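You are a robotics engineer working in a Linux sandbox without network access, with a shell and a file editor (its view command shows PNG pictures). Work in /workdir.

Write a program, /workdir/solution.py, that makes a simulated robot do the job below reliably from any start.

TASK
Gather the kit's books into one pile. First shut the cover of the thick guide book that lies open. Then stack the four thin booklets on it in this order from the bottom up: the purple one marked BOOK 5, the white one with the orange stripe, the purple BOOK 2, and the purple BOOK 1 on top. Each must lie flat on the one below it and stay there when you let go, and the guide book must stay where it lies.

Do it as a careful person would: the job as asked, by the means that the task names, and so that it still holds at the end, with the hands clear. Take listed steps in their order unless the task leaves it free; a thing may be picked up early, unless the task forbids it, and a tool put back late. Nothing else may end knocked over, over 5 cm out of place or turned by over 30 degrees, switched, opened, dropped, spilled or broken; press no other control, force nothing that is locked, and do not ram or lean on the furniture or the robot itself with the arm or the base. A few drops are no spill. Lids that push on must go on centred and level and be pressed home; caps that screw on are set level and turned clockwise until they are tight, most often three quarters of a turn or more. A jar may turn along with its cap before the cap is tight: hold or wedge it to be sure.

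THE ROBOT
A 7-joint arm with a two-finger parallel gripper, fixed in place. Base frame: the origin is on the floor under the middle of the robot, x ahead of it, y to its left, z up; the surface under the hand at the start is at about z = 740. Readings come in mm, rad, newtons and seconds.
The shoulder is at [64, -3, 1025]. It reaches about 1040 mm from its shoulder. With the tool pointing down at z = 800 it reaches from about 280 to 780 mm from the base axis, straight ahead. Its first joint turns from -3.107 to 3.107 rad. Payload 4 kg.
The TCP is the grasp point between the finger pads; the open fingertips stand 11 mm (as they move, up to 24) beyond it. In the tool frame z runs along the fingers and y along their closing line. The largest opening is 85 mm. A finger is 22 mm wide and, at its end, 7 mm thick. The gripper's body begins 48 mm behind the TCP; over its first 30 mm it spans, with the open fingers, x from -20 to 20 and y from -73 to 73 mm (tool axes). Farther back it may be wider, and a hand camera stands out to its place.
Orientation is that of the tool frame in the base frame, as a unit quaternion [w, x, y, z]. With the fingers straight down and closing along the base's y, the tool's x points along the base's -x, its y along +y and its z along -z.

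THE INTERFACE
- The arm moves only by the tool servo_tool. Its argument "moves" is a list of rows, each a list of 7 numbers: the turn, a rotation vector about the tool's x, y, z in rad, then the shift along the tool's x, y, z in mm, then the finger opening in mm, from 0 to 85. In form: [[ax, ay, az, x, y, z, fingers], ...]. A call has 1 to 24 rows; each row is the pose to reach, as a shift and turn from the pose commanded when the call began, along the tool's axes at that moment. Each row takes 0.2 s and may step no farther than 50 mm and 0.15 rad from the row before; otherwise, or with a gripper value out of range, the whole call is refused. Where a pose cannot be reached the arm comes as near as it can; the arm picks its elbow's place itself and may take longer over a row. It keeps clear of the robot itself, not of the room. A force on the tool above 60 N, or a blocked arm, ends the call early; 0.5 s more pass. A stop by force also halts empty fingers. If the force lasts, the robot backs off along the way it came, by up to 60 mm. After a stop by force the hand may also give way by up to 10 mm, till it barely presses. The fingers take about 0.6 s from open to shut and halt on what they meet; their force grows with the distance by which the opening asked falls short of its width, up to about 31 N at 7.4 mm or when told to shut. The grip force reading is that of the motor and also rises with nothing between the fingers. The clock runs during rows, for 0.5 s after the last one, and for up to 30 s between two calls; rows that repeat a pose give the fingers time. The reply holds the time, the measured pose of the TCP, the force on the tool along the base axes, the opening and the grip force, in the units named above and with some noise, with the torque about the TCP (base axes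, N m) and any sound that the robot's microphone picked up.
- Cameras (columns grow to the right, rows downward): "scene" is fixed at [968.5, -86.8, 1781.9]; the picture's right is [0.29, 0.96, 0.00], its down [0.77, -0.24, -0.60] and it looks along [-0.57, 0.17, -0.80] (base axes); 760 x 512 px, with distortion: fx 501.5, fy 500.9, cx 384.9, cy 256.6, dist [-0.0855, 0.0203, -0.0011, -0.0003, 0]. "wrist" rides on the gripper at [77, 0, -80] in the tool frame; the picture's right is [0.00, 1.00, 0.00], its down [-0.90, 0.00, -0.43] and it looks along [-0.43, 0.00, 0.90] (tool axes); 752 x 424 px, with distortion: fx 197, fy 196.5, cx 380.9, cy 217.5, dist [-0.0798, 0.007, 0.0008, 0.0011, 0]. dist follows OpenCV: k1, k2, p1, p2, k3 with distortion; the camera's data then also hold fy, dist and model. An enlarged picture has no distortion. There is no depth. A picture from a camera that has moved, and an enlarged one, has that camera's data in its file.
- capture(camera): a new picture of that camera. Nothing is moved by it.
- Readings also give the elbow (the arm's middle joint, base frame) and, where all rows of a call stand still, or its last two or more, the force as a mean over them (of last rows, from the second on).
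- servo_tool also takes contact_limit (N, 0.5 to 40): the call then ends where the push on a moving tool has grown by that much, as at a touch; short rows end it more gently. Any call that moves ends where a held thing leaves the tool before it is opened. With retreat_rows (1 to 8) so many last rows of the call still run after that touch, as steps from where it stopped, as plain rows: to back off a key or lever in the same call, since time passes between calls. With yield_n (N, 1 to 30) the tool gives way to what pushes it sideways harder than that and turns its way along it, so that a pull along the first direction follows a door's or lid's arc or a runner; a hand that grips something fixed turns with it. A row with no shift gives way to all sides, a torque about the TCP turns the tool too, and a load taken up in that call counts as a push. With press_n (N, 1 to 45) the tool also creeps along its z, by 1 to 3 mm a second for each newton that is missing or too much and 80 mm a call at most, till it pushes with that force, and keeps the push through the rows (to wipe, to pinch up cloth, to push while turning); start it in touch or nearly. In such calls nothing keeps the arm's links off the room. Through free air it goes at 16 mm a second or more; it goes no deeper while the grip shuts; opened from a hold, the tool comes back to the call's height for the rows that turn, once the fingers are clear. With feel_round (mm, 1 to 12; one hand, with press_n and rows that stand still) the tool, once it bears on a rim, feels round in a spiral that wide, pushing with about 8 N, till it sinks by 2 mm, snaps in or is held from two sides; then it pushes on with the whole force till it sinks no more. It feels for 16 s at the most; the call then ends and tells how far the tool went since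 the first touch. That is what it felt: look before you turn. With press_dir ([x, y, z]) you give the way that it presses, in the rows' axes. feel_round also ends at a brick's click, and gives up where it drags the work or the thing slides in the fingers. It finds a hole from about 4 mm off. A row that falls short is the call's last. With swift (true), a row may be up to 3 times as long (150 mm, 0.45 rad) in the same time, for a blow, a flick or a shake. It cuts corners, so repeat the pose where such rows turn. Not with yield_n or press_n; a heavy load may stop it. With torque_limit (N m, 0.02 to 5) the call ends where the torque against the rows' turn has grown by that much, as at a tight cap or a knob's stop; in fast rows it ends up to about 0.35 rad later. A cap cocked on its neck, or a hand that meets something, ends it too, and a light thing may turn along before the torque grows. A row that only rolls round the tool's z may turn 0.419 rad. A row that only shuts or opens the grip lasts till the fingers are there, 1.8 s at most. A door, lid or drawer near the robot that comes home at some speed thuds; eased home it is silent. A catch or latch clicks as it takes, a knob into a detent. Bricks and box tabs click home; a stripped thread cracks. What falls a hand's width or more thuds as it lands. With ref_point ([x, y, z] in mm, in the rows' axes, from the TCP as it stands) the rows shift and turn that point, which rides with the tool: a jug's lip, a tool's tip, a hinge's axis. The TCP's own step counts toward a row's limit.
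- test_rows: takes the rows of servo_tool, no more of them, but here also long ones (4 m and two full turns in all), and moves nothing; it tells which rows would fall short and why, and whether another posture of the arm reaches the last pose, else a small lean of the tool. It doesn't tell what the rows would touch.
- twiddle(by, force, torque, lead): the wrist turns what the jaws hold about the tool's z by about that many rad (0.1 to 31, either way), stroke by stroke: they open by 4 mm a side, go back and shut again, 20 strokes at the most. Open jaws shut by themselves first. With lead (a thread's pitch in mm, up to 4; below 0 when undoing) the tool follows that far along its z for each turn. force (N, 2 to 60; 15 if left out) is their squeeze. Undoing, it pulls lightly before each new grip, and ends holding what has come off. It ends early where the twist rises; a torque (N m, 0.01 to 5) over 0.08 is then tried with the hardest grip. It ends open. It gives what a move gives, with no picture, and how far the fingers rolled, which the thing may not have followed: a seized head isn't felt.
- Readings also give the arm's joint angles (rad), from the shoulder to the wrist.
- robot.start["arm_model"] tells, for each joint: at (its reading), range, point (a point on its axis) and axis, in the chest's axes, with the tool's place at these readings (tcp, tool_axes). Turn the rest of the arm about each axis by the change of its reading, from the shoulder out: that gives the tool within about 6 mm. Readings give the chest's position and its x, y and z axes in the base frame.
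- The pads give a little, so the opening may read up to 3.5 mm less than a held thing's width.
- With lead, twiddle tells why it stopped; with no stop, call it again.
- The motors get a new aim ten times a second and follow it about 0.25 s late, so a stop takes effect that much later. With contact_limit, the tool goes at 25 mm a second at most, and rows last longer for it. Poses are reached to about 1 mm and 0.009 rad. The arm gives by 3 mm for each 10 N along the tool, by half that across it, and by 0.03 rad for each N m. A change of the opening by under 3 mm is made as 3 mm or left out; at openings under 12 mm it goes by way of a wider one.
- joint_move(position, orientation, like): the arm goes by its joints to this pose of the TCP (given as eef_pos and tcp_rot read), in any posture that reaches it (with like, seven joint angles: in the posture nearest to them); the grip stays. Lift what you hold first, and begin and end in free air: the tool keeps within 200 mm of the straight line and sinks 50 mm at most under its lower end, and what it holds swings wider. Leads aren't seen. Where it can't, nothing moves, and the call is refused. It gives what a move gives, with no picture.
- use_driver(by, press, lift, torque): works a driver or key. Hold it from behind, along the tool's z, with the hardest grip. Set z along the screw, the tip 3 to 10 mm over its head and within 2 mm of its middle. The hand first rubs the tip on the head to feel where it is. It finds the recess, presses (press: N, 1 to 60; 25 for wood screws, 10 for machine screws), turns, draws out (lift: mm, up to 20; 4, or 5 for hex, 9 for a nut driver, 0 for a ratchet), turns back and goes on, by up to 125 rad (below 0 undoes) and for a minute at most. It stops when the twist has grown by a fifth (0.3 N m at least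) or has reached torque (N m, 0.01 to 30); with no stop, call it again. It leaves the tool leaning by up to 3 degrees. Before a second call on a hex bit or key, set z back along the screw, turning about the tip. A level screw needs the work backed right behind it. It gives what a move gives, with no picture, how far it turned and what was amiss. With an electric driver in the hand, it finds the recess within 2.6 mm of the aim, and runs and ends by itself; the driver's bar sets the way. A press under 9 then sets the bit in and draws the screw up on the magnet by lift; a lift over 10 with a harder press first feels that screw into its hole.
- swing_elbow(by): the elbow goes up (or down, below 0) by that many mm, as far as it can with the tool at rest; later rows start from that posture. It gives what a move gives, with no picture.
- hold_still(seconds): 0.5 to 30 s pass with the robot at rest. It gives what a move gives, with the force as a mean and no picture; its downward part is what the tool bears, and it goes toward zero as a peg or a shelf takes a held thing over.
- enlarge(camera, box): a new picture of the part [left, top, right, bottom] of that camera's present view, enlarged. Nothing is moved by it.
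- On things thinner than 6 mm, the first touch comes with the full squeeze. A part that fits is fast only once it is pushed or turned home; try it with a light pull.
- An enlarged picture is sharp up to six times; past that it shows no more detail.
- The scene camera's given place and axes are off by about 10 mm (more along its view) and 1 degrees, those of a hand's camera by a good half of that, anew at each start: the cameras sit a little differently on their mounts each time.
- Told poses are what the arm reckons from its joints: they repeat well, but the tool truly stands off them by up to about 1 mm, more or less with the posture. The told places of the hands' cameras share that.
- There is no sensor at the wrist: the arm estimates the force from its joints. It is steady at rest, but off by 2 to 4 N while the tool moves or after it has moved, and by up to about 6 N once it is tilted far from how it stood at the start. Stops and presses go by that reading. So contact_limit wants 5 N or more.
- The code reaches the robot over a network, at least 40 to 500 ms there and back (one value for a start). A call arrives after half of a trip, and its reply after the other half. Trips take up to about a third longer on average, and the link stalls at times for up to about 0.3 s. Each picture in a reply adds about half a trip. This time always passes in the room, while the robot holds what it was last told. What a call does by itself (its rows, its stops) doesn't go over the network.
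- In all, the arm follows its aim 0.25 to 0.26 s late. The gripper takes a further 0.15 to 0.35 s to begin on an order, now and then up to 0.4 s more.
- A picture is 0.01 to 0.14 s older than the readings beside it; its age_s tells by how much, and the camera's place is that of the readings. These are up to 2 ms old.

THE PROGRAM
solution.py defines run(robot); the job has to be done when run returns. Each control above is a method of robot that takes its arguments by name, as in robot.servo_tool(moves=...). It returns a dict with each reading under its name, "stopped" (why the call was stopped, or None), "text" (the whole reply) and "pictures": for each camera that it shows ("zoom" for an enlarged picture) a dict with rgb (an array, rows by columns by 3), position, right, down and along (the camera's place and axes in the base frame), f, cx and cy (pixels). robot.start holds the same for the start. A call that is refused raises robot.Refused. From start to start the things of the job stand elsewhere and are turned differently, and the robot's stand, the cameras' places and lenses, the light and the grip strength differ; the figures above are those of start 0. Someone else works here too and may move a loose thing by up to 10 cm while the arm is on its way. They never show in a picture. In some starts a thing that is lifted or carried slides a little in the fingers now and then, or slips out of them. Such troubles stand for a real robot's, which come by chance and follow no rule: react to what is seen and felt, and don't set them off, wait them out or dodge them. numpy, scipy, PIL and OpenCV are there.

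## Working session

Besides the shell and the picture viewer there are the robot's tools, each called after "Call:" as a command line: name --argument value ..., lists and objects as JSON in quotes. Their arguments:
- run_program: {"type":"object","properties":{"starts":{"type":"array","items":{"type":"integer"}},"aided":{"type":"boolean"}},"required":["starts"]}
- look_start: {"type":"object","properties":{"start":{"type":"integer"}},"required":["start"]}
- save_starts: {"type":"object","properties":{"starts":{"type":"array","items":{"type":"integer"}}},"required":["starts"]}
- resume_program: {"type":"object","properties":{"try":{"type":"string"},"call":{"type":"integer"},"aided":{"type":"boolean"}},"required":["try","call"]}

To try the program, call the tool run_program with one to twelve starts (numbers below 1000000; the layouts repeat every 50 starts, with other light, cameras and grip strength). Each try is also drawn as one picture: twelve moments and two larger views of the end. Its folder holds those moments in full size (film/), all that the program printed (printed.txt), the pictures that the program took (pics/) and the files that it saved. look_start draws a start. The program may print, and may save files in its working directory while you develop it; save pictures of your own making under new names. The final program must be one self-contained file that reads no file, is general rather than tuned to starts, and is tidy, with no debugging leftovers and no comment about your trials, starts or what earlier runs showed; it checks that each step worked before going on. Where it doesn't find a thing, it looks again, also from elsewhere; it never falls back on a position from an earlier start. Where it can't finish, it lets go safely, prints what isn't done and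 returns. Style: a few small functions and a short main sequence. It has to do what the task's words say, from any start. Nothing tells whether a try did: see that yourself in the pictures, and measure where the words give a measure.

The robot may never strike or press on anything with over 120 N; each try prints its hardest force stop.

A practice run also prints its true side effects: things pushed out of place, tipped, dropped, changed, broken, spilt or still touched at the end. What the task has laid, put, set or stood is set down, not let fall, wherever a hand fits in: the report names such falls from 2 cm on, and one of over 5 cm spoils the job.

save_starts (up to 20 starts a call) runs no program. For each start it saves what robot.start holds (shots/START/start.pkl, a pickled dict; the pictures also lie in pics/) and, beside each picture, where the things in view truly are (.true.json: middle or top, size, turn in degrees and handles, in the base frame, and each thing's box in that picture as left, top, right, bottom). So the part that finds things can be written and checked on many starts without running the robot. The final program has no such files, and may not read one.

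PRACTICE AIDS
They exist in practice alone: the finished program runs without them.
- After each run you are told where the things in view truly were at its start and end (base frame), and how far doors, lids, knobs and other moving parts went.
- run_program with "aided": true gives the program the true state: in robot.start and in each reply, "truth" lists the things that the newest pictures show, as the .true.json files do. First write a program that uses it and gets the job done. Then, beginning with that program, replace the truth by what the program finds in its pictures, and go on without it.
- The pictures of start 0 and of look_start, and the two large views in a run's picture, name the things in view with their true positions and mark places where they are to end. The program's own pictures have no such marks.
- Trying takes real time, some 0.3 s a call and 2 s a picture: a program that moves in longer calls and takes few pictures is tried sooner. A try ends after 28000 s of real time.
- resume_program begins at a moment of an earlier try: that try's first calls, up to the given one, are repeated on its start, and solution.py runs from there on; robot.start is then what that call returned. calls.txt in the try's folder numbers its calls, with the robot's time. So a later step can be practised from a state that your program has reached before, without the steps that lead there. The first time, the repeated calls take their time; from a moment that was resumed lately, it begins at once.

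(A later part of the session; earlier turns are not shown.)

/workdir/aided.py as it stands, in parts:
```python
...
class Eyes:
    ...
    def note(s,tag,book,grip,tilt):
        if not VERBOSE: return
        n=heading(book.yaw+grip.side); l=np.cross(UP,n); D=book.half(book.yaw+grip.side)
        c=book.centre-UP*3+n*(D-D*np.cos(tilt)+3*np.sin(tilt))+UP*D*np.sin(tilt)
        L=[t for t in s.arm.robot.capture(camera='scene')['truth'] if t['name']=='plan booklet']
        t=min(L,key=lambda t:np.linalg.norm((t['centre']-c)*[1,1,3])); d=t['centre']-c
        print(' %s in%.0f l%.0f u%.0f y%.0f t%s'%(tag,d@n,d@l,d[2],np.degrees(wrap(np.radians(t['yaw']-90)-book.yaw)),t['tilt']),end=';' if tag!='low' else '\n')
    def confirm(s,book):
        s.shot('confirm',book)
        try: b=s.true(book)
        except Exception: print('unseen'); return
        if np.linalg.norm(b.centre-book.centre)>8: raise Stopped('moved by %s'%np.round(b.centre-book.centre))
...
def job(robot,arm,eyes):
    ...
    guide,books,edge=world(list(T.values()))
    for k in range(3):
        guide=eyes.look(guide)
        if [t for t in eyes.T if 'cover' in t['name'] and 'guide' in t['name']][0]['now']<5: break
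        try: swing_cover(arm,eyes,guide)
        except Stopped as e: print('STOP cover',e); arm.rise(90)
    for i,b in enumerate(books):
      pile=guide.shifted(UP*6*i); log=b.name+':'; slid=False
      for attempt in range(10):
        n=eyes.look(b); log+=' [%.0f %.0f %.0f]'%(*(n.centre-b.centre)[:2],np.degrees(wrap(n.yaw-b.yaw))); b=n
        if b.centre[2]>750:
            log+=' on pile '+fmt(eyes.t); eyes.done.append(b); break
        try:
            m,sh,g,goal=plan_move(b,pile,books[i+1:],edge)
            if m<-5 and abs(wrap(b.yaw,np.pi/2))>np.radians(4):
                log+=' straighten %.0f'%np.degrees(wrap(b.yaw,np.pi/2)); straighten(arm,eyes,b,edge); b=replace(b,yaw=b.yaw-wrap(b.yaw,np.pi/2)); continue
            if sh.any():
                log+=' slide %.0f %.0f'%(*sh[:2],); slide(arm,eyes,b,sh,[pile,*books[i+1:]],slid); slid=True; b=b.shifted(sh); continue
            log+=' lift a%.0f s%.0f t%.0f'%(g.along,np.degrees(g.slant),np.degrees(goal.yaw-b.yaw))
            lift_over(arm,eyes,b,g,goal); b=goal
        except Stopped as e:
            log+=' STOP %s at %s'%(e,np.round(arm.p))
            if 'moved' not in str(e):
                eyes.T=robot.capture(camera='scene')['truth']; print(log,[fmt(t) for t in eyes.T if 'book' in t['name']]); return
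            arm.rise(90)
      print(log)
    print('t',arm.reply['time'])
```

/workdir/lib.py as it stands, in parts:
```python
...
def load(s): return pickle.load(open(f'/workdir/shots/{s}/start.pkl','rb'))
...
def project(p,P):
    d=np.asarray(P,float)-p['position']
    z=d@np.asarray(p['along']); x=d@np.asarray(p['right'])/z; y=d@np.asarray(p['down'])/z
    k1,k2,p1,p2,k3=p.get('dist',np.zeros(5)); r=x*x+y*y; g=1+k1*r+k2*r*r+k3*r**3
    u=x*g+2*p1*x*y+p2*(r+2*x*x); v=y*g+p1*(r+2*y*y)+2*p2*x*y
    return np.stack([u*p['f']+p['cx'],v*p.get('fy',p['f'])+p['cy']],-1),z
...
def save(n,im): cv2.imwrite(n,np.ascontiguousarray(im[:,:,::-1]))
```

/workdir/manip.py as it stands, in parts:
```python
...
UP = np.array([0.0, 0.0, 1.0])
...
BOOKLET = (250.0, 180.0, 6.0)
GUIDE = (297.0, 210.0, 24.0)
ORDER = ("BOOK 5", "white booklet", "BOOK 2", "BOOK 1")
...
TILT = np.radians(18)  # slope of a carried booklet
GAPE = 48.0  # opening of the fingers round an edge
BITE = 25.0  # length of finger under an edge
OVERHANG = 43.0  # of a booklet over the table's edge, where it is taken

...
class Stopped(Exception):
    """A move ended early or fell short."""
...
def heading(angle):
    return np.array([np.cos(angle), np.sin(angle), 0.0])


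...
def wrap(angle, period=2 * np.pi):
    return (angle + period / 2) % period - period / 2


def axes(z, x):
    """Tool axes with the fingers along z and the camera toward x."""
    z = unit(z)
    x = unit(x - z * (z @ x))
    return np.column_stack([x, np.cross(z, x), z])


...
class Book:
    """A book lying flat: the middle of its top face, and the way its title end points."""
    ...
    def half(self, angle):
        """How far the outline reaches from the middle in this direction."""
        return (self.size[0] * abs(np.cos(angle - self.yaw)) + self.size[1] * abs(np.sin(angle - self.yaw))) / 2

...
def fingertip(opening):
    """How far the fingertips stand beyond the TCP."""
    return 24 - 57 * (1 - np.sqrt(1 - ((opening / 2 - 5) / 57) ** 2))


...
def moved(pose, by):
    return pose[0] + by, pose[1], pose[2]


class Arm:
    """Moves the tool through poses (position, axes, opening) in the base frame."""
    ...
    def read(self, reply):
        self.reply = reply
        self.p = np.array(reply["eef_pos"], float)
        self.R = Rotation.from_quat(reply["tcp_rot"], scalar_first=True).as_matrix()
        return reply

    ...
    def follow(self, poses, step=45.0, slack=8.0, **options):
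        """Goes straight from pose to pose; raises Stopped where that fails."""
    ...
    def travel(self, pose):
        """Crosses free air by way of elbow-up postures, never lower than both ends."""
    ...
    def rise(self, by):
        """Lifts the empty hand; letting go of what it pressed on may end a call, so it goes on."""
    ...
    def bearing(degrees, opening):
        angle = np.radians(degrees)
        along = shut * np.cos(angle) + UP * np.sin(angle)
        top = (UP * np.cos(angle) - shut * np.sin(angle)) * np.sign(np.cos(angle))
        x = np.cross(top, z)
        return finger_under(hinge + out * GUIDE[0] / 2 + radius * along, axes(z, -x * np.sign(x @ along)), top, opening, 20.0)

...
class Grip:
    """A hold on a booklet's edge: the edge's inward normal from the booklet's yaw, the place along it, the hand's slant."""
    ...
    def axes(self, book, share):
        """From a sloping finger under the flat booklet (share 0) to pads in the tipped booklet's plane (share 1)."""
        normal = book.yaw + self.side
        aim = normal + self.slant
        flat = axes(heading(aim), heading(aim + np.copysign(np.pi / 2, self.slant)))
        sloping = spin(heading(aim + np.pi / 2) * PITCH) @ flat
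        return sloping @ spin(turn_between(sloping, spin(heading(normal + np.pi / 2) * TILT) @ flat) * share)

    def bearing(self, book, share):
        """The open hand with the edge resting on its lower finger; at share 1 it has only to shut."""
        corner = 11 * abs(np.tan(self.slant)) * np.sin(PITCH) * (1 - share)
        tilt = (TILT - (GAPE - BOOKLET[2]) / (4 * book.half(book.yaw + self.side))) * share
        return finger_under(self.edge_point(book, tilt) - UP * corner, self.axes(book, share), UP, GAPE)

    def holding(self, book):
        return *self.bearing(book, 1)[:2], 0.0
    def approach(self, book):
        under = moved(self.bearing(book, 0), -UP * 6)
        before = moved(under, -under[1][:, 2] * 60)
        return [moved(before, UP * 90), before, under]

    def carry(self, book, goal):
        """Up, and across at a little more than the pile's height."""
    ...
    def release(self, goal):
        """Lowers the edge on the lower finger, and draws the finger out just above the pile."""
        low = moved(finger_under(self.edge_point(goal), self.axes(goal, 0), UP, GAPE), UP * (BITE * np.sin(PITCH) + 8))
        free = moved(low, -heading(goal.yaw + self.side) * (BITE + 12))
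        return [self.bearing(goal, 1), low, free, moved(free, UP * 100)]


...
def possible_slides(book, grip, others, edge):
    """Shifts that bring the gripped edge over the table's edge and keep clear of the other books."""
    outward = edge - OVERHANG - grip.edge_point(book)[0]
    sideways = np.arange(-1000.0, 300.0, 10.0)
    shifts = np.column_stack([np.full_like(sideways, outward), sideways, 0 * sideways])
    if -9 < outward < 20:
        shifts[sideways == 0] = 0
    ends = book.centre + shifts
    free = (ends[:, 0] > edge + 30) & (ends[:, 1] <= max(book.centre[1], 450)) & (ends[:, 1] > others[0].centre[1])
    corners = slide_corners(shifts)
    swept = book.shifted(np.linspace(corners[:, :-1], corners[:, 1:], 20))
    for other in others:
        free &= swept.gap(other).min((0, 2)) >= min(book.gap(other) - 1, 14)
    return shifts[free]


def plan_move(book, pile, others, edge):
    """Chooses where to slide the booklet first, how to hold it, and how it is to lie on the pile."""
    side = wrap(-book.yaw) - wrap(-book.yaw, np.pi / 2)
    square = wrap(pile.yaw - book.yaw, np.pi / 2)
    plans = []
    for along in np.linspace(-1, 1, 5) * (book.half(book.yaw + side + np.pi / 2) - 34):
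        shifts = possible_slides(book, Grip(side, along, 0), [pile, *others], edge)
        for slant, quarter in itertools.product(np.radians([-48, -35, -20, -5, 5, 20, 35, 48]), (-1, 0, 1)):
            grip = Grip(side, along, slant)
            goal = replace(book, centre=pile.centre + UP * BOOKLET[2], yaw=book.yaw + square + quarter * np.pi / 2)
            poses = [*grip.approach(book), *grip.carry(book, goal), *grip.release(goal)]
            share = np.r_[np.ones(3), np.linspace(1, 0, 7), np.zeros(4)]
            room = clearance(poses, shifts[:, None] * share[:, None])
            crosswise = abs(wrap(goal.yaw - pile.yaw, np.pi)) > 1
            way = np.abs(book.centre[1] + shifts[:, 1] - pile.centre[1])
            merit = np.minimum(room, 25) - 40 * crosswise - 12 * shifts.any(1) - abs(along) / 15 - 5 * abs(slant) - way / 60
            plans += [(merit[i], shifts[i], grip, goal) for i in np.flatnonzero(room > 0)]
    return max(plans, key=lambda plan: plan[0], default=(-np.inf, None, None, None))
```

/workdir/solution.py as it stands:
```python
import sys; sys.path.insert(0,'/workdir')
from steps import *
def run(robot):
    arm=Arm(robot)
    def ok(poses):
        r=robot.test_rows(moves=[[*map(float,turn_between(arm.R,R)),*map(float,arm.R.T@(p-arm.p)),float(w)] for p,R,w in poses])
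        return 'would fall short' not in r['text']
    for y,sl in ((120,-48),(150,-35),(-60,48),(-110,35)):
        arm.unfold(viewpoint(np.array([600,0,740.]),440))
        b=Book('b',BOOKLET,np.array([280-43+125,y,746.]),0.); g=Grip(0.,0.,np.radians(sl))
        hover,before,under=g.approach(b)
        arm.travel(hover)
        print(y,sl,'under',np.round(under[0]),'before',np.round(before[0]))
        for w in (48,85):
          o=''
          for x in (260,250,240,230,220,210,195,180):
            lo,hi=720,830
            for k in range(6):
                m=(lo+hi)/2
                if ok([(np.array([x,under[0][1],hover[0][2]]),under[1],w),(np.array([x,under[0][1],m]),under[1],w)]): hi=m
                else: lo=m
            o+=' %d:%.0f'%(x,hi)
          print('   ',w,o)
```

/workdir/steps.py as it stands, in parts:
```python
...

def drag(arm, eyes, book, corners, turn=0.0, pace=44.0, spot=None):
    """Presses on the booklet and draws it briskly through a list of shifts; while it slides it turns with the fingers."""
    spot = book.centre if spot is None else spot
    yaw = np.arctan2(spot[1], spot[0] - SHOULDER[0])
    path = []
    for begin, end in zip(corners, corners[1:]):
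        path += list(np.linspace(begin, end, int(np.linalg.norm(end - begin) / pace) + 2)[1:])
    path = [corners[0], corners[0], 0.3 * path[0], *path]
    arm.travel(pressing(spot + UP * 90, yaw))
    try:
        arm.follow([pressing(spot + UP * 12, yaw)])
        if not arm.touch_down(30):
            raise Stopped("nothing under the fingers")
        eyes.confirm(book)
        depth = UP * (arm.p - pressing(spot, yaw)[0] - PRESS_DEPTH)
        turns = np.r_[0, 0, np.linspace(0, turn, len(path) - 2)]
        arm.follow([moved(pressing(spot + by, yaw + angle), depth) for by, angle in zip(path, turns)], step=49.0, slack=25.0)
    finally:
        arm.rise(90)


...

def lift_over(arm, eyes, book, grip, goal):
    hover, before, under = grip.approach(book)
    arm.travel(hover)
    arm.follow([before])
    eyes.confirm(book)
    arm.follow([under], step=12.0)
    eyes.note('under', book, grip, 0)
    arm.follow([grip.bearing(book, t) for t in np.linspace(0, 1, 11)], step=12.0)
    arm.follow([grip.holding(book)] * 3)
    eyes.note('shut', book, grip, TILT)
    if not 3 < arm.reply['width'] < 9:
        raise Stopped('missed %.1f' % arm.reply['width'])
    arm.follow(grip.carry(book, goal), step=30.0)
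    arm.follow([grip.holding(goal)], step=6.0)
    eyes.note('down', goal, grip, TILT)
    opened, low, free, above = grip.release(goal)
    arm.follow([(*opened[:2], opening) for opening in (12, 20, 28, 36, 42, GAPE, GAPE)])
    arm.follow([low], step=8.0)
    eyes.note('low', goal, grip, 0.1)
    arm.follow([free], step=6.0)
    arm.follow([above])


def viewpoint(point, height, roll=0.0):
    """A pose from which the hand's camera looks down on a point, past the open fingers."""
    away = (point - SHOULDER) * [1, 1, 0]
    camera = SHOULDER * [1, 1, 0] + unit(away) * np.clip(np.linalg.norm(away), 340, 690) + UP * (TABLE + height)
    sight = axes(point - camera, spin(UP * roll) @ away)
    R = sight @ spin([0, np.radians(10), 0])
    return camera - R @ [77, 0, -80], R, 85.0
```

```bash
cd /workdir; python - <<'EOF'
s=open('manip.py').read()
s=s.replace('''    def bearing(self, book, share):''','''    def bearing(self, book, share, opening=GAPE):''')
s=s.replace('''self.axes(book, share), UP, GAPE)

    def holding''','''self.axes(book, share), UP, opening)

    def holding''')
s=s.replace("under = moved(self.bearing(book, 0), -UP * 6)","under = moved(self.bearing(book, 0, 85.0), -UP * 6)")
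s=s.replace("BITE = 25.0","BITE = 28.0").replace("OVERHANG = 43.0","OVERHANG = 45.0").replace("if -9 < outward < 20:","if -7 < outward < 9:")
s=s.replace("def plan_move(book, pile, others, edge):","def plan_move(book, pile, others, edge, failed=()):")
s=s.replace('''            goal = replace(book, centre=pile.centre + UP * BOOKLET[2], yaw=book.yaw + square + quarter * np.pi / 2)
''','''            yaw = book.yaw + square + quarter * np.pi / 2
            goal = replace(book, centre=pile.centre + UP * BOOKLET[2] - heading(yaw + side) * CREEP, yaw=yaw)
''')
s=s.replace('''            plans += [''','''            merit -= 15 * failed.count(slant)
            plans += [''')
s=s.replace('''OVERHANG = 45.0''','''CREEP = 7.0  # how far a booklet slides from the hand while it is taken up and let down
OVERHANG = 45.0''')
open('manip.py','w').write(s)
s=open('steps.py').read()
s=s.replace("pace=44.0","pace=26.0")
s=s.replace("for by, angle in zip(path, turns)], step=49.0","for by, angle in zip(path[:24], turns)], step=49.0")
a=s.index('def lift_over'); b=s.index('def viewpoint')
s=s[:a]+'''def holds(arm):
    return 3 < arm.reply["width"] < 9


def take(arm, eyes, book, grip):
    """Puts a finger under the overhanging edge, tips the booklet up and shuts the fingers on it."""
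    hover, before, under = grip.approach(book)
    arm.travel(hover)
    arm.follow([before])
    eyes.confirm(book)
    arm.follow([under], step=12.0)
    arm.follow([grip.bearing(book, t, np.interp(t, [0.3, 1], [85, GAPE])) for t in np.linspace(0, 1, 11)], step=12.0)
    arm.follow([grip.holding(book)] * 3)
    eyes.note('shut', book, grip, TILT)
    if not holds(arm):
        raise Stopped("the fingers missed the booklet")


def lay(arm, eyes, grip, goal):
    """Stands the low edge down, lowers the held edge and draws the finger out."""
    opened, low, free, above = grip.release(goal)
    arm.follow([grip.holding(goal)], step=6.0)
    eyes.note('down', goal, grip, TILT)
    arm.follow([(*opened[:2], opening) for opening in (12, 20, 28, 36, 42, GAPE, GAPE)])
    arm.follow([low], step=8.0)
    arm.follow([free], step=6.0)
    arm.follow([above])


def lift_over(arm, eyes, book, grip, goal):
    take(arm, eyes, book, grip)
    arm.follow(grip.carry(book, goal), step=30.0)
    lay(arm, eyes, grip, goal)


'''+s[b:]
open('steps.py','w').write(s)
s=open('aided.py').read()
s=s.replace("""        print(' %s in""","""        if abs(d@n-6)>8 or abs(d@l)>5: print(' %s in""").replace(",end=';' if tag!='low' else '\\n')",")")
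s=s.replace("""            if 'moved' not in str(e):""","""            if 'moved' not in str(e) and 'limit' not in str(e):""")
s=s.replace("for attempt in range(10)","for attempt in range(16)")
open('aided.py','w').write(s)
EOF
cp aided.py solution.py
```

```text
(no output)
```

Call:
run_program --starts '[0,17,30,1,2,3]' --aided true

```text
start 0: the program ran to its end; ended at 341 s after 151 calls; force stops 0; side effects: none; picture: runs/022_start0/film.png
truly, at the start (base frame, mm): guide book cover middle [147.0, -295.0, 772.0], turned to 175.0 degrees (shut 0.0, open 175.0); plan booklet middle [401.0, 72.0, 743.0], turned -81.0 degrees; assembly guide book middle [357.0, -292.0, 751.0], turned 1.0 degrees; plan booklet middle [390.0, 340.0, 743.0], turned -90.0 degrees; plan booklet middle [390.0, 530.0, 743.0], turned -90.0 degrees; plan booklet middle [390.0, 720.0, 743.0], turned -90.0 degrees
truly, at the end (base frame, mm): guide book cover middle [357.0, -294.0, 763.0], turned to -0.0 degrees (shut 0.0, open 175.0); plan booklet middle [356.0, -291.0, 767.0], turned -179.0 degrees; assembly guide book middle [357.0, -294.0, 751.0], turned 2.0 degrees; plan booklet middle [352.0, -300.0, 773.0], turned 179.0 degrees; plan booklet middle [355.0, -296.0, 778.0], turned -179.0 degrees; plan booklet middle [357.0, -291.0, 784.0], turned -178.0 degrees; finished parts tray middle [620.0, -90.0, 754.0], turned -90.0 degrees; spare nut bag middle [521.0, -552.0, 749.0], turned -90.0 degrees
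truly, parts that move: guide book cover turns from 0 (shut) to 175 (open) degrees: 175 at the start, -0 to 175 on the way, -0 at the end; parts scale tare button slides from 0 (shut) to 2 (open) mm: -0 at the start, -0 to -0 on the way, -0 at the end; plate cleaner spray trigger turns from 0 (shut) to 20 (open) degrees: -0 at the start, -0 to -0 on the way, -0 at the end
BOOK 5: [0 0 0] straighten 9 [-42 0 4] lift a28 s-48 t-92 [-1 -4 -1] on pile (356 -291 767 y-179 t0)
 down in13 l-6 u-4 y-2 t18
white booklet: [0 0 0] slide -30 -260 [0 2 0] lift a0 s-48 t-88 [-5 -9 -3] on pile (352 -296 773 y179 t0)
BOOK 2: [0 0 0] slide -30 -450 [8 32 1] slide -8 50 [-1 -1 1] lift a0 s-48 t-90 [-2 -9 -1] on pile (355 -296 778 y-179 t0)
BOOK 1: [0 0 0] slide -30 -640 STOP moved by [ 26. -76.   0.] at [387. 712. 862.] [26 -76 0] slide -56 -560 [7 105 0] lift a0 s-48 t-88 [0 -4 0] on pile (357 -291 784 y-178 t0)
t 340.7

start 17: the program ran to its end; ended at 352 s after 152 calls; force stops 0; side effects: none; picture: runs/022_start17/film.png
truly, at the start (base frame, mm): guide book cover middle [400.0, -480.0, 772.0], turned to 175.0 degrees (shut 0.0, open 175.0); plan booklet middle [399.0, 5.0, 743.0], turned -166.0 degrees; assembly guide book middle [400.0, -270.0, 751.0], turned 90.0 degrees; plan booklet middle [390.0, 290.0, 743.0], turned -90.0 degrees; plan booklet middle [390.0, 480.0, 743.0], turned -90.0 degrees; plan booklet middle [390.0, 670.0, 743.0], turned -90.0 degrees; plate cleaner spray trigger middle [750.0, -190.0, 920.0], turned to -0.0 degrees (shut 0.0, open 20.0); finished parts tray middle [620.0, -140.0, 754.0], turned -90.0 degrees
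truly, at the end (base frame, mm): guide book cover middle [400.0, -270.0, 763.0], turned to -0.0 degrees (shut 0.0, open 175.0); plan booklet middle [411.0, -279.0, 767.0], turned 86.0 degrees; assembly guide book middle [400.0, -270.0, 751.0], turned 90.0 degrees; plan booklet middle [406.0, -269.0, 773.0], turned -89.0 degrees; plan booklet middle [404.0, -268.0, 778.0], turned -89.0 degrees; plan booklet middle [403.0, -268.0, 784.0], turned -89.0 degrees; finished parts tray middle [620.0, -140.0, 754.0], turned -90.0 degrees; plate cleaner spray trigger middle [750.0, -190.0, 920.0], turned to -0.0 degrees (shut 0.0, open 20.0); sponge middle [615.0, 15.0, 756.0]
truly, parts that move: guide book cover turns from 0 (shut) to 175 (open) degrees: 175 at the start, -0 to 175 on the way, -0 at the end; plate cleaner spray trigger turns from 0 (shut) to 20 (open) degrees: -0 at the start, -0 to -0 on the way, -0 at the end; parts scale tare button slides from 0 (shut) to 2 (open) mm: -0 at the start, -0 to -0 on the way, -0 at the end; foot block jaw slides from 0 (shut) to 3 (open) mm: 3 at the start, 3 to 3 on the way, 3 at the end
BOOK 5: [0 0 0] straighten 14 [-69 -1 4] lift a91 s-48 t-94 [-2 -17 -4] on pile (398 -280 767 y86 t0)
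white booklet: [0 0 0] slide -30 -350 [1 199 0] slide -1 -190 [1 3 -1] lift a-56 s48 t1 [13 1 1] on pile (406 -269 773 y-89 t0)
BOOK 2: [0 0 0] slide -30 -540 [0 30 -2] lift a-56 s48 t2 [10 1 1] on pile (403 -269 778 y-89 t0)
BOOK 1: [0 0 0] slide -30 -730 [2 220 -3] slide 1 -210 [0 2 -1] lift a-56 s48 t4 [10 2 1] on pile (403 -268 784 y-89 t0)
t 351.8

start 30: the program ran to its end; ended at 374 s after 160 calls; force stops 0; side effects: none; picture: runs/022_start30/film.png
truly, at the start (base frame, mm): guide book cover middle [400.0, -530.0, 772.0], turned to 175.0 degrees (shut 0.0, open 175.0); plan booklet middle [416.0, -55.0, 743.0], turned 13.0 degrees; assembly guide book middle [400.0, -320.0, 751.0], turned 90.0 degrees; plan booklet middle [390.0, 240.0, 743.0], turned -90.0 degrees; plan booklet middle [390.0, 430.0, 743.0], turned -90.0 degrees; plan booklet middle [390.0, 620.0, 743.0], turned -90.0 degrees
truly, at the end (base frame, mm): guide book cover middle [400.0, -320.0, 763.0], turned to -0.0 degrees (shut 0.0, open 175.0); plan booklet middle [402.0, -319.0, 767.0], turned -92.0 degrees; assembly guide book middle [400.0, -320.0, 751.0], turned 90.0 degrees; plan booklet middle [400.0, -319.0, 773.0], turned -89.0 degrees; plan booklet middle [398.0, -320.0, 778.0], turned -90.0 degrees; plan booklet middle [393.0, -322.0, 784.0], turned -90.0 degrees; finished parts tray middle [620.0, -190.0, 754.0], turned -90.0 degrees; plate cleaner spray trigger middle [750.0, -240.0, 920.0], turned to -0.0 degrees (shut 0.0, open 20.0); sponge middle [615.0, -35.0, 756.0]
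truly, parts that move: guide book cover turns from 0 (shut) to 175 (open) degrees: 175 at the start, -0 to 175 on the way, -0 at the end; plate cleaner spray trigger turns from 0 (shut) to 20 (open) degrees: -0 at the start, -0 to -0 on the way, -0 at the end; foot block jaw slides from 0 (shut) to 3 (open) mm: 3 at the start, 3 to 3 on the way, 3 at the end; parts scale tare button slides from 0 (shut) to 2 (open) mm: -0 at the start, -0 to -0 on the way, -0 at the end
BOOK 5: [0 0 0] straighten 13 [-88 -3 2] slide 0 60 [-1 -3 0] lift a91 s-48 t-92 [-2 -6 -2] on pile (398 -319 767 y-92 t0)
white booklet: [0 0 0] slide -30 -350 [3 199 0] slide -3 -190 [0 9 0] lift a0 s48 t0 [2 1 1] on pile (395 -319 773 y-89 t0)
BOOK 2: [0 0 0] slide -30 -540 [-1 28 -1] lift a0 s48 t1 [5 0 0] on pile (398 -320 778 y-90 t0)
BOOK 1: [0 0 0] slide -30 -730 [-5 238 12] slide 2 -210 [2 2 0] lift a0 s35 t-12 [0 -2 0] on pile (393 -322 784 y-90 t0)
t 373.6

start 1: the program ran to its end; ended at 354 s after 168 calls; force stops 0; side effects: none; picture: runs/022_start1/film.png
truly, at the start (base frame, mm): guide book cover middle [450.0, -480.0, 772.0], turned to 175.0 degrees (shut 0.0, open 175.0); plan booklet middle [439.0, -29.0, 743.0], turned -88.0 degrees; assembly guide book middle [450.0, -270.0, 751.0], turned 90.0 degrees; plan booklet middle [443.0, 264.0, 743.0], turned -98.0 degrees; plan booklet middle [440.0, 480.0, 743.0], turned -90.0 degrees; plan booklet middle [440.0, 670.0, 743.0], turned -90.0 degrees
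truly, at the end (base frame, mm): guide book cover middle [450.0, -270.0, 763.0], turned to -0.0 degrees (shut 0.0, open 175.0); plan booklet middle [444.0, -270.0, 767.0], turned -89.0 degrees; assembly guide book middle [450.0, -270.0, 751.0], turned 90.0 degrees; plan booklet middle [454.0, -269.0, 773.0], turned -90.0 degrees; plan booklet middle [450.0, -269.0, 778.0], turned -90.0 degrees; plan booklet middle [449.0, -269.0, 784.0], turned -90.0 degrees; finished parts tray middle [670.0, -140.0, 754.0], turned -90.0 degrees; plate cleaner spray trigger middle [800.0, -190.0, 920.0], turned to -0.0 degrees (shut 0.0, open 20.0); sponge middle [665.0, 15.0, 756.0]
truly, parts that move: guide book cover turns from 0 (shut) to 175 (open) degrees: 175 at the start, -0 to 175 on the way, -0 at the end; plate cleaner spray trigger turns from 0 (shut) to 20 (open) degrees: -0 at the start, -0 to -0 on the way, -0 at the end; parts scale tare button slides from 0 (shut) to 2 (open) mm: -0 at the start, -0 to -0 on the way, -0 at the end
BOOK 5: [0 0 0] slide -30 -20 [2 1 -1] lift a-28 s48 t-1 [1 0 1] on pile (444 -270 767 y-89 t0)
white booklet: [0 0 0] straighten -8 [-31 -1 -4] slide 2 -310 [-1 4 2] lift a-56 s48 t2 [11 1 0] on pile (454 -269 773 y-90 t0)
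BOOK 2: [0 0 0] slide -30 -540 [2 31 -2] lift a-56 s48 t2 [6 1 1] on pile (449 -269 778 y-89 t0)
BOOK 1: [0 0 0] slide -30 -730 [0 271 0] slide 0 -270 [1 198 0] slide -1 -190 [1 142 0] slide -1 -150 [-1 0 -1] lift a-28 s48 t1 [6 1 0] on pile (449 -269 784 y-90 t0)
t 354.0

start 2: the program ran to its end; ended at 326 s after 138 calls; force stops 0; side effects: none; picture: runs/022_start2/film.png
truly, at the start (base frame, mm): guide book cover middle [256.0, -237.0, 772.0], turned to 175.0 degrees (shut 0.0, open 175.0); plan booklet middle [468.0, 61.0, 743.0], turned 179.0 degrees; assembly guide book middle [466.0, -242.0, 751.0], turned -1.0 degrees; plan booklet middle [490.0, 340.0, 743.0], turned -90.0 degrees; plan booklet middle [490.0, 530.0, 743.0], turned -90.0 degrees; plan booklet middle [490.0, 720.0, 743.0], turned -90.0 degrees
truly, at the end (base frame, mm): guide book cover middle [466.0, -242.0, 763.0], turned to -0.0 degrees (shut 0.0, open 175.0); plan booklet middle [470.0, -241.0, 767.0], turned -178.0 degrees; assembly guide book middle [466.0, -242.0, 751.0], turned -1.0 degrees; plan booklet middle [463.0, -251.0, 773.0], turned 179.0 degrees; plan booklet middle [465.0, -248.0, 778.0], turned 179.0 degrees; plan booklet middle [464.0, -247.0, 784.0], turned 178.0 degrees; finished parts tray middle [720.0, -90.0, 754.0], turned -90.0 degrees; plate cleaner spray trigger middle [850.0, -140.0, 920.0], turned to -0.0 degrees (shut 0.0, open 20.0)
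truly, parts that move: guide book cover turns from 0 (shut) to 175 (open) degrees: 175 at the start, -0 to 175 on the way, -0 at the end; plate cleaner spray trigger turns from 0 (shut) to 20 (open) degrees: -0 at the start, -0 to -0 on the way, -0 at the end; foot block jaw slides from 0 (shut) to 3 (open) mm: 3 at the start, 3 to 3 on the way, 3 at the end; parts scale tare button slides from 0 (shut) to 2 (open) mm: -0 at the start, -0 to -0 on the way, -0 at the end
BOOK 5: [0 0 0] slide -41 -10 [-1 -1 0] lift a-91 s48 t-0 [11 1 3] on pile (470 -241 767 y-178 t0)
white booklet: [0 0 0] slide -30 -90 [0 0 0] lift a0 s-5 t-91 [-3 -15 0] on pile (463 -250 773 y179 t0)
BOOK 2: [0 0 0] slide -30 -280 [2 2 0] lift a0 s-5 t-91 [-1 -13 0] on pile (465 -248 778 y179 t0)
BOOK 1: [0 0 0] slide -30 -470 [10 65 7] lift a56 s-5 t-98 [-2 -12 -1] on pile (464 -247 784 y178 t0)
t 325.4

start 3: the program ran to its end; ended at 397 s after 168 calls; force stops 0; side effects: none; picture: runs/022_start3/film.png
truly, at the start (base frame, mm): guide book cover middle [450.0, -480.0, 772.0], turned to 175.0 degrees (shut 0.0, open 175.0); plan booklet middle [469.0, 0.0, 743.0], turned -165.0 degrees; assembly guide book middle [450.0, -270.0, 751.0], turned 90.0 degrees; plan booklet middle [440.0, 290.0, 743.0], turned -90.0 degrees; plan booklet middle [440.0, 480.0, 743.0], turned -90.0 degrees; plan booklet middle [440.0, 670.0, 743.0], turned -90.0 degrees
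truly, at the end (base frame, mm): guide book cover middle [450.0, -270.0, 763.0], turned to -0.0 degrees (shut 0.0, open 175.0); plan booklet middle [449.0, -266.0, 767.0], turned 90.0 degrees; assembly guide book middle [450.0, -270.0, 751.0], turned 90.0 degrees; plan booklet middle [413.0, -281.0, 773.0], turned -90.0 degrees; plan booklet middle [451.0, -269.0, 778.0], turned -90.0 degrees; plan booklet middle [447.0, -270.0, 784.0], turned -91.0 degrees; finished parts tray middle [670.0, -140.0, 754.0], turned -90.0 degrees; plate cleaner spray trigger middle [800.0, -190.0, 920.0], turned to -0.0 degrees (shut 0.0, open 20.0); sponge middle [665.0, 15.0, 756.0]
truly, parts that move: guide book cover turns from 0 (shut) to 175 (open) degrees: 175 at the start, -0 to 175 on the way, -0 at the end; plate cleaner spray trigger turns from 0 (shut) to 20 (open) degrees: -0 at the start, -0 to -0 on the way, -0 at the end; parts scale tare button slides from 0 (shut) to 2 (open) mm: -0 at the start, -0 to -0 on the way, -0 at the end
BOOK 5: [0 0 0] straighten 15 [-93 -1 4] slide 2 50 STOP moved by [ 80. -12.   0.] at [376.  -1. 860.] [80 -12 2] straighten 6 [-79 -3 -1] slide -3 40 [1 -2 0] lift a46 s-48 t-89 [-1 -3 0] on pile (449 -266 767 y90 t0)
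white booklet: [0 0 0] slide -30 -350 [4 1 0] lift a-28 s48 t0 [-30 -11 0] on pile (413 -281 773 y-90 t0)
BOOK 2: [0 0 0] slide -30 -540 [4 27 -1] lift a-56 s48 t1 [4 0 0] on pile (447 -270 778 y-90 t0)
BOOK 1: [0 0 0] slide -30 -730 [1 276 -1] slide -1 -270 [-0 0 1] lift a-28 s48 t0 [4 0 -1] on pile (447 -270 784 y-91 t0)
t 396.5
```

```bash
cd /workdir; awk 'NR>70 && NR<104{printf "%s:%s:%s ", $1,$2,substr($4,1,3)}' runs/022_start3/calls.txt; ls runs/022_start3/film; python - <<'EOF'
import pickle,numpy as np
D=pickle.load(open('/workdir/runs/022_start3/looks.pkl','rb'))
for i,d in enumerate(D):
    if d['name'] in('white booklet','BOOK 2'): print(i,d['tag'],d['name'],[(t['centre'],t['yaw']) for t in d['truth'] if t['name']=='plan booklet' and t['centre'][1]<100])
EOF
```

```text
71:157.9:ser 72:159.4:ser 73:165.8:ser 74:167.4:ser 75:167.7:cap 76:172.1:ser 77:172.5:cap 78:176.4:ser 79:177.6:ser 80:179.6:ser 81:179.9:cap 82:184.6:ser 83:186.3:ser 84:189.6:ser 85:189.9:cap 86:196.8:ser 87:201.5:ser 88:202.7:ser 89:203.0:cap 90:205.2:ser 91:208.2:ser 92:209.6:ser 93:209.9:cap 94:213.8:ser 95:215.4:ser 96:215.8:cap 97:218.6:ser 98:220.8:ser 99:223.0:ser 100:224.5:ser 101:230.3:ser 102:234.7:ser 103:235.0:cap 00_0s.png
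01_32s.png
02_56s.png
03_74s.png
04_101s.png
05_131s.png
06_159s.png
07_208s.png
08_244s.png
09_280s.png
10_339s.png
11_397s.png
18 look white booklet [([449.0, -266.0, 767.0], 90.0)]
19 confirm white booklet [([449.0, -266.0, 767.0], 90.0)]
20 look white booklet [([449.0, -266.0, 767.0], 90.0), ([414.0, -59.0, 743.0], -90.0)]
21 confirm white booklet [([449.0, -266.0, 767.0], 90.0), ([414.0, -59.0, 743.0], -90.0)]
22 look white booklet [([449.0, -266.0, 767.0], 90.0), ([413.0, -281.0, 773.0], -90.0)]
23 look BOOK 2 [([449.0, -266.0, 767.0], 90.0), ([413.0, -281.0, 773.0], -90.0)]
24 confirm BOOK 2 [([449.0, -266.0, 767.0], 90.0), ([413.0, -281.0, 773.0], -90.0)]
25 look BOOK 2 [([449.0, -266.0, 767.0], 90.0), ([413.0, -281.0, 773.0], -90.0), ([414.0, -33.0, 743.0], -91.0)]
26 confirm BOOK 2 [([449.0, -266.0, 767.0], 90.0), ([413.0, -281.0, 773.0], -90.0), ([414.0, -33.0, 743.0], -91.0)]
27 look BOOK 2 [([449.0, -266.0, 767.0], 90.0), ([413.0, -281.0, 773.0], -90.0), ([447.0, -270.0, 778.0], -90.0)]
```

```bash
cd /workdir; cat > solution.py <<'EOF'
import sys; sys.path.insert(0,'/workdir')
from steps import *
def run(robot):
    arm=Arm(robot); arm.opening=0.
    def show(tag):
        T=robot.capture(camera='scene')['truth']
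        print(tag,np.round(arm.p),[(t['centre'],t['yaw'],t['tilt']) for t in T if t['name']=='plan booklet' and t['centre'][1]<-200 and t['centre'][2]>768])
    g=Grip(0.,-28.,np.radians(48)); goal=Book('w',BOOKLET,np.array([443,-270,776.]),0.); goal=replace(goal,yaw=np.pi); g.side=-np.pi
    opened, low, free, above = g.release(goal)
    show('down'); print(np.round(opened[0]))
    arm.follow([(*opened[:2], opening) for opening in (12, 20, 28, 36, 42, GAPE, GAPE)]); show('open')
    arm.follow([low], step=8.0); show('low')
    for t in (.25,.5,.75,1):
        arm.follow([moved(low,(free[0]-low[0])*t)], step=6.0); show('free')
    arm.follow([above]); show('above')
EOF
```

```text
(no output)
```

Call:
resume_program --try "022_start3" --call 96 --aided true

```text
start 3: the program ran to its end; ended at 232 s after 15 calls; force stops 0; side effects: none; picture: runs/023_start3/film.png
truly, at the start (base frame, mm): guide book cover middle [450.0, -480.0, 772.0], turned to 175.0 degrees (shut 0.0, open 175.0); plan booklet middle [469.0, 0.0, 743.0], turned -165.0 degrees; assembly guide book middle [450.0, -270.0, 751.0], turned 90.0 degrees; plan booklet middle [440.0, 290.0, 743.0], turned -90.0 degrees; plan booklet middle [440.0, 480.0, 743.0], turned -90.0 degrees; plan booklet middle [440.0, 670.0, 743.0], turned -90.0 degrees
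truly, at the end (base frame, mm): guide book cover middle [450.0, -270.0, 763.0], turned to -0.0 degrees (shut 0.0, open 175.0); plan booklet middle [449.0, -266.0, 767.0], turned 90.0 degrees; assembly guide book middle [450.0, -270.0, 751.0], turned 90.0 degrees; plan booklet middle [446.0, -269.0, 773.0], turned -89.0 degrees; plan booklet middle [440.0, 480.0, 743.0], turned -90.0 degrees; plan booklet middle [440.0, 670.0, 743.0], turned -90.0 degrees; finished parts tray middle [670.0, -140.0, 754.0], turned -90.0 degrees
truly, parts that move: guide book cover turns from 0 (shut) to 175 (open) degrees: 175 at the start, -0 to 175 on the way, -0 at the end; plate cleaner spray trigger turns from 0 (shut) to 20 (open) degrees: -0 at the start, -0 to -0 on the way, -0 at the end; parts scale tare button slides from 0 (shut) to 2 (open) mm: -0 at the start, -0 to -0 on the way, -0 at the end
down [ 337. -293.  849.] [([454.0, -269.0, 811.0], -90.0, 18)]
[ 337. -293.  848.]
open [ 336. -293.  848.] [([449.0, -269.0, 801.0], -89.0, 13)]
low [ 330. -284.  809.] [([447.0, -268.0, 785.0], -89.0, 5)]
free [ 320. -285.  810.] [([448.0, -269.0, 781.0], -89.0, 4)]
free [ 311. -284.  809.] [([447.0, -269.0, 777.0], -89.0, 2)]
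free [ 299. -284.  809.] [([446.0, -269.0, 773.0], -89.0, 0)]
free [ 290. -285.  809.] [([446.0, -269.0, 773.0], -89.0, 0)]
above [ 291. -284.  910.] [([446.0, -269.0, 773.0], -89.0, 0)]
```

```bash
cd /workdir; cat > solution.py <<'EOF'
import sys; sys.path.insert(0,'/workdir')
from steps import *
import steps
class E:
    def confirm(s,b): pass
def run(robot):
    arm=Arm(robot)
    def show(tag):
        T=[t for t in robot.capture(camera='scene')['truth'] if t['name'] in('plan booklet','assembly guide book') and t['centre'][1]<-150]
        T.sort(key=lambda t:t['centre'][2])
        print(tag,[(*t['centre'][:2],t['yaw']) for t in T]); t=T[-1]
        return Book('w',BOOKLET,np.array(t['centre'])+UP*3,np.radians(t['yaw']-90))
    b=show('start')
    for depth,sh,turn in ((4.5,(35,10),0),(2.5,(-30,0),8),(2.5,(0,30),0),(4.5,(30,-30),-10)):
        steps.PRESS_DEPTH=depth
        drag(arm,E(),b,[np.zeros(3),np.array([*sh,0.])],np.radians(turn),pace=8.); b=show((depth,sh,turn))
    for k,dist,lat,w in ((2,25,0,85),(1,25,0,85),(0,25,0,85),(3,25,0,85),(1,20,100,0),(3,20,100,0)):
        a=b.yaw+k*np.pi/2; n=heading(a); a0=wrap(a,np.pi)
        R=axes(-UP,heading(a0)); tip=b.centre-n*(b.half(a)+11)-UP*3.8+np.cross(UP,n)*lat
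        P=lambda d,h:(tip+n*d+UP*(fingertip(w)+h),R,w)
        arm.travel(P(-12,80)); arm.follow([P(-12,10)]); arm.follow([P(-12,0),P(dist,0),P(dist-6,0)],step=6.); arm.rise(80); b=show(('push',np.round(n*dist),lat))
EOF
```

```text
(no output)
```

Call:
resume_program --try "022_start3" --call 103 --aided true

```text
start 3: the program crashed; ended at 299 s after 37 calls; force stops 0; side effects: tool tray is still touched; picture: runs/024_start3/film.png
truly, at the start (base frame, mm): guide book cover middle [450.0, -480.0, 772.0], turned to 175.0 degrees (shut 0.0, open 175.0); plan booklet middle [469.0, 0.0, 743.0], turned -165.0 degrees; assembly guide book middle [450.0, -270.0, 751.0], turned 90.0 degrees; plan booklet middle [440.0, 290.0, 743.0], turned -90.0 degrees; plan booklet middle [440.0, 480.0, 743.0], turned -90.0 degrees; plan booklet middle [440.0, 670.0, 743.0], turned -90.0 degrees
truly, at the end (base frame, mm): guide book cover middle [450.0, -270.0, 763.0], turned to -0.0 degrees (shut 0.0, open 175.0); plan booklet middle [450.0, -266.0, 767.0], turned 90.0 degrees; assembly guide book middle [450.0, -270.0, 751.0], turned 90.0 degrees; plan booklet middle [469.0, -306.0, 773.0], turned -100.0 degrees; plan booklet middle [440.0, 480.0, 743.0], turned -90.0 degrees; plan booklet middle [440.0, 670.0, 743.0], turned -90.0 degrees; finished parts tray middle [670.0, -140.0, 754.0], turned -90.0 degrees; white tool tray middle [816.0, -397.0, 767.0], turned -97.0 degrees; orange pulley bag middle [652.0, -582.0, 751.0], turned -89.0 degrees; plate cleaner spray trigger middle [800.0, -190.0, 920.0], turned to -0.0 degrees (shut 0.0, open 20.0); plate cleaner spray middle [830.0, -185.0, 852.0], turned 10.0 degrees; spare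 nut bag middle [571.0, -602.0, 749.0], turned -90.0 degrees; long screw tray middle [775.0, -90.0, 750.0], turned -86.0 degrees; teal hex driver middle [610.0, -593.0, 747.0], turned -167.0 degrees; blue sleeve tube middle [836.0, -571.0, 744.0], turned 130.0 degrees; long screw bag middle [727.0, -652.0, 750.0], turned -90.0 degrees
truly, parts that move: guide book cover turns from 0 (shut) to 175 (open) degrees: 175 at the start, -0 to 175 on the way, -0 at the end; plate cleaner spray trigger turns from 0 (shut) to 20 (open) degrees: -0 at the start, -0 to -0 on the way, -0 at the end
start [(450.0, -270.0, 90.0), (449.0, -266.0, 90.0), (413.0, -281.0, -90.0)]
(4.5, (35, 10), 0) [(450.0, -270.0, 90.0), (450.0, -266.0, 90.0), (448.0, -274.0, -89.0)]
(2.5, (-30, 0), 8) [(450.0, -270.0, 90.0), (450.0, -266.0, 90.0), (419.0, -275.0, -87.0)]
(2.5, (0, 30), 0) [(450.0, -270.0, 90.0), (450.0, -266.0, 90.0), (420.0, -247.0, -88.0)]
(4.5, (30, -30), -10) [(450.0, -270.0, 90.0), (450.0, -266.0, 90.0), (449.0, -278.0, -100.0)]
('push', array([25., -4.,  0.]), 0) [(450.0, -270.0, 90.0), (450.0, -266.0, 90.0), (473.0, -282.0, -100.0)]
('push', array([ -4., -25.,   0.]), 0) [(450.0, -270.0, 90.0), (450.0, -266.0, 90.0), (469.0, -306.0, -100.0)]
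Traceback (most recent call last):
  File "solution.py", line 21, in run
    arm.travel(P(-12,80)); arm.follow([P(-12,10)]); arm.follow([P(-12,0),P(dist,0),P(dist-6,0)],step=6.); arm.rise(80); b=show(('push',np.round(n*dist),lat))
                           ~~~~~~~~~~^^^^^^^^^^^^^
  File "/workdir/manip.py", line 168, in follow
    raise Stopped(reply["stopped"] or "the arm fell short")
manip.Stopped: the arm fell short
```

```bash
cd /workdir; cat > data.py <<'EOF'
import pickle,glob,numpy as np,cv2
from manip import *
import lib
def runs(pat='022_*'):
    for f in sorted(glob.glob(f'/workdir/runs/{pat}/looks.pkl')): yield f.split('/')[-2],pickle.load(open(f,'rb'))
def tbook(t):
    if t['name']=='assembly guide book': return Book('guide',GUIDE,np.array([*t['centre'][:2],764.]),np.radians(t['yaw'])+np.pi/2)
    return Book('b',BOOKLET,np.array(t['centre'])+UP*3,np.radians(t['yaw'])-np.pi/2)
def rect(pic,c,yaw,hu,hv,s):
    U,V=np.meshgrid(np.arange(hu,-hu,-s),np.arange(hv,-hv,-s),indexing='ij')
    P=c+U[...,None]*heading(yaw)+V[...,None]*heading(yaw+np.pi/2)
    uv,d=lib.project(pic,P); uv[d<=0]=-100
    return cv2.remap(pic['rgb'],uv[...,0].astype('f4'),uv[...,1].astype('f4'),cv2.INTER_CUBIC)
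EOF
python - <<'EOF'
from data import *
rows=[]
for name,D in list(runs())[:3]:
    row=[]
    for nm in ORDER:
        d=[d for d in D if d['tag']=='look' and d['name']==nm][0]
        b=min([tbook(t) for t in d['truth'] if t['name']=='plan booklet'],key=lambda b:np.linalg.norm(b.centre-d['prior'][0]))
        row.append(rect(d['pic'],b.centre,b.yaw,160,120,1.))
    for d in [d for d in D if d['tag']=='look' and d['name']=='guide'][:1]+[D[-1]]:
        b=[tbook(t) for t in d['truth'] if t['name']=='assembly guide book'][0]
        row.append(rect(d['pic'],b.centre,b.yaw,320 if d['name']=='guide' else 192,340 if d['name']=='guide' else 144,2. if d['name']=='guide' else 1.2)[:320])
    rows.append(np.hstack(row))
lib.save('my/t.png',np.vstack(rows))
EOF
```

```text
(no output)
```

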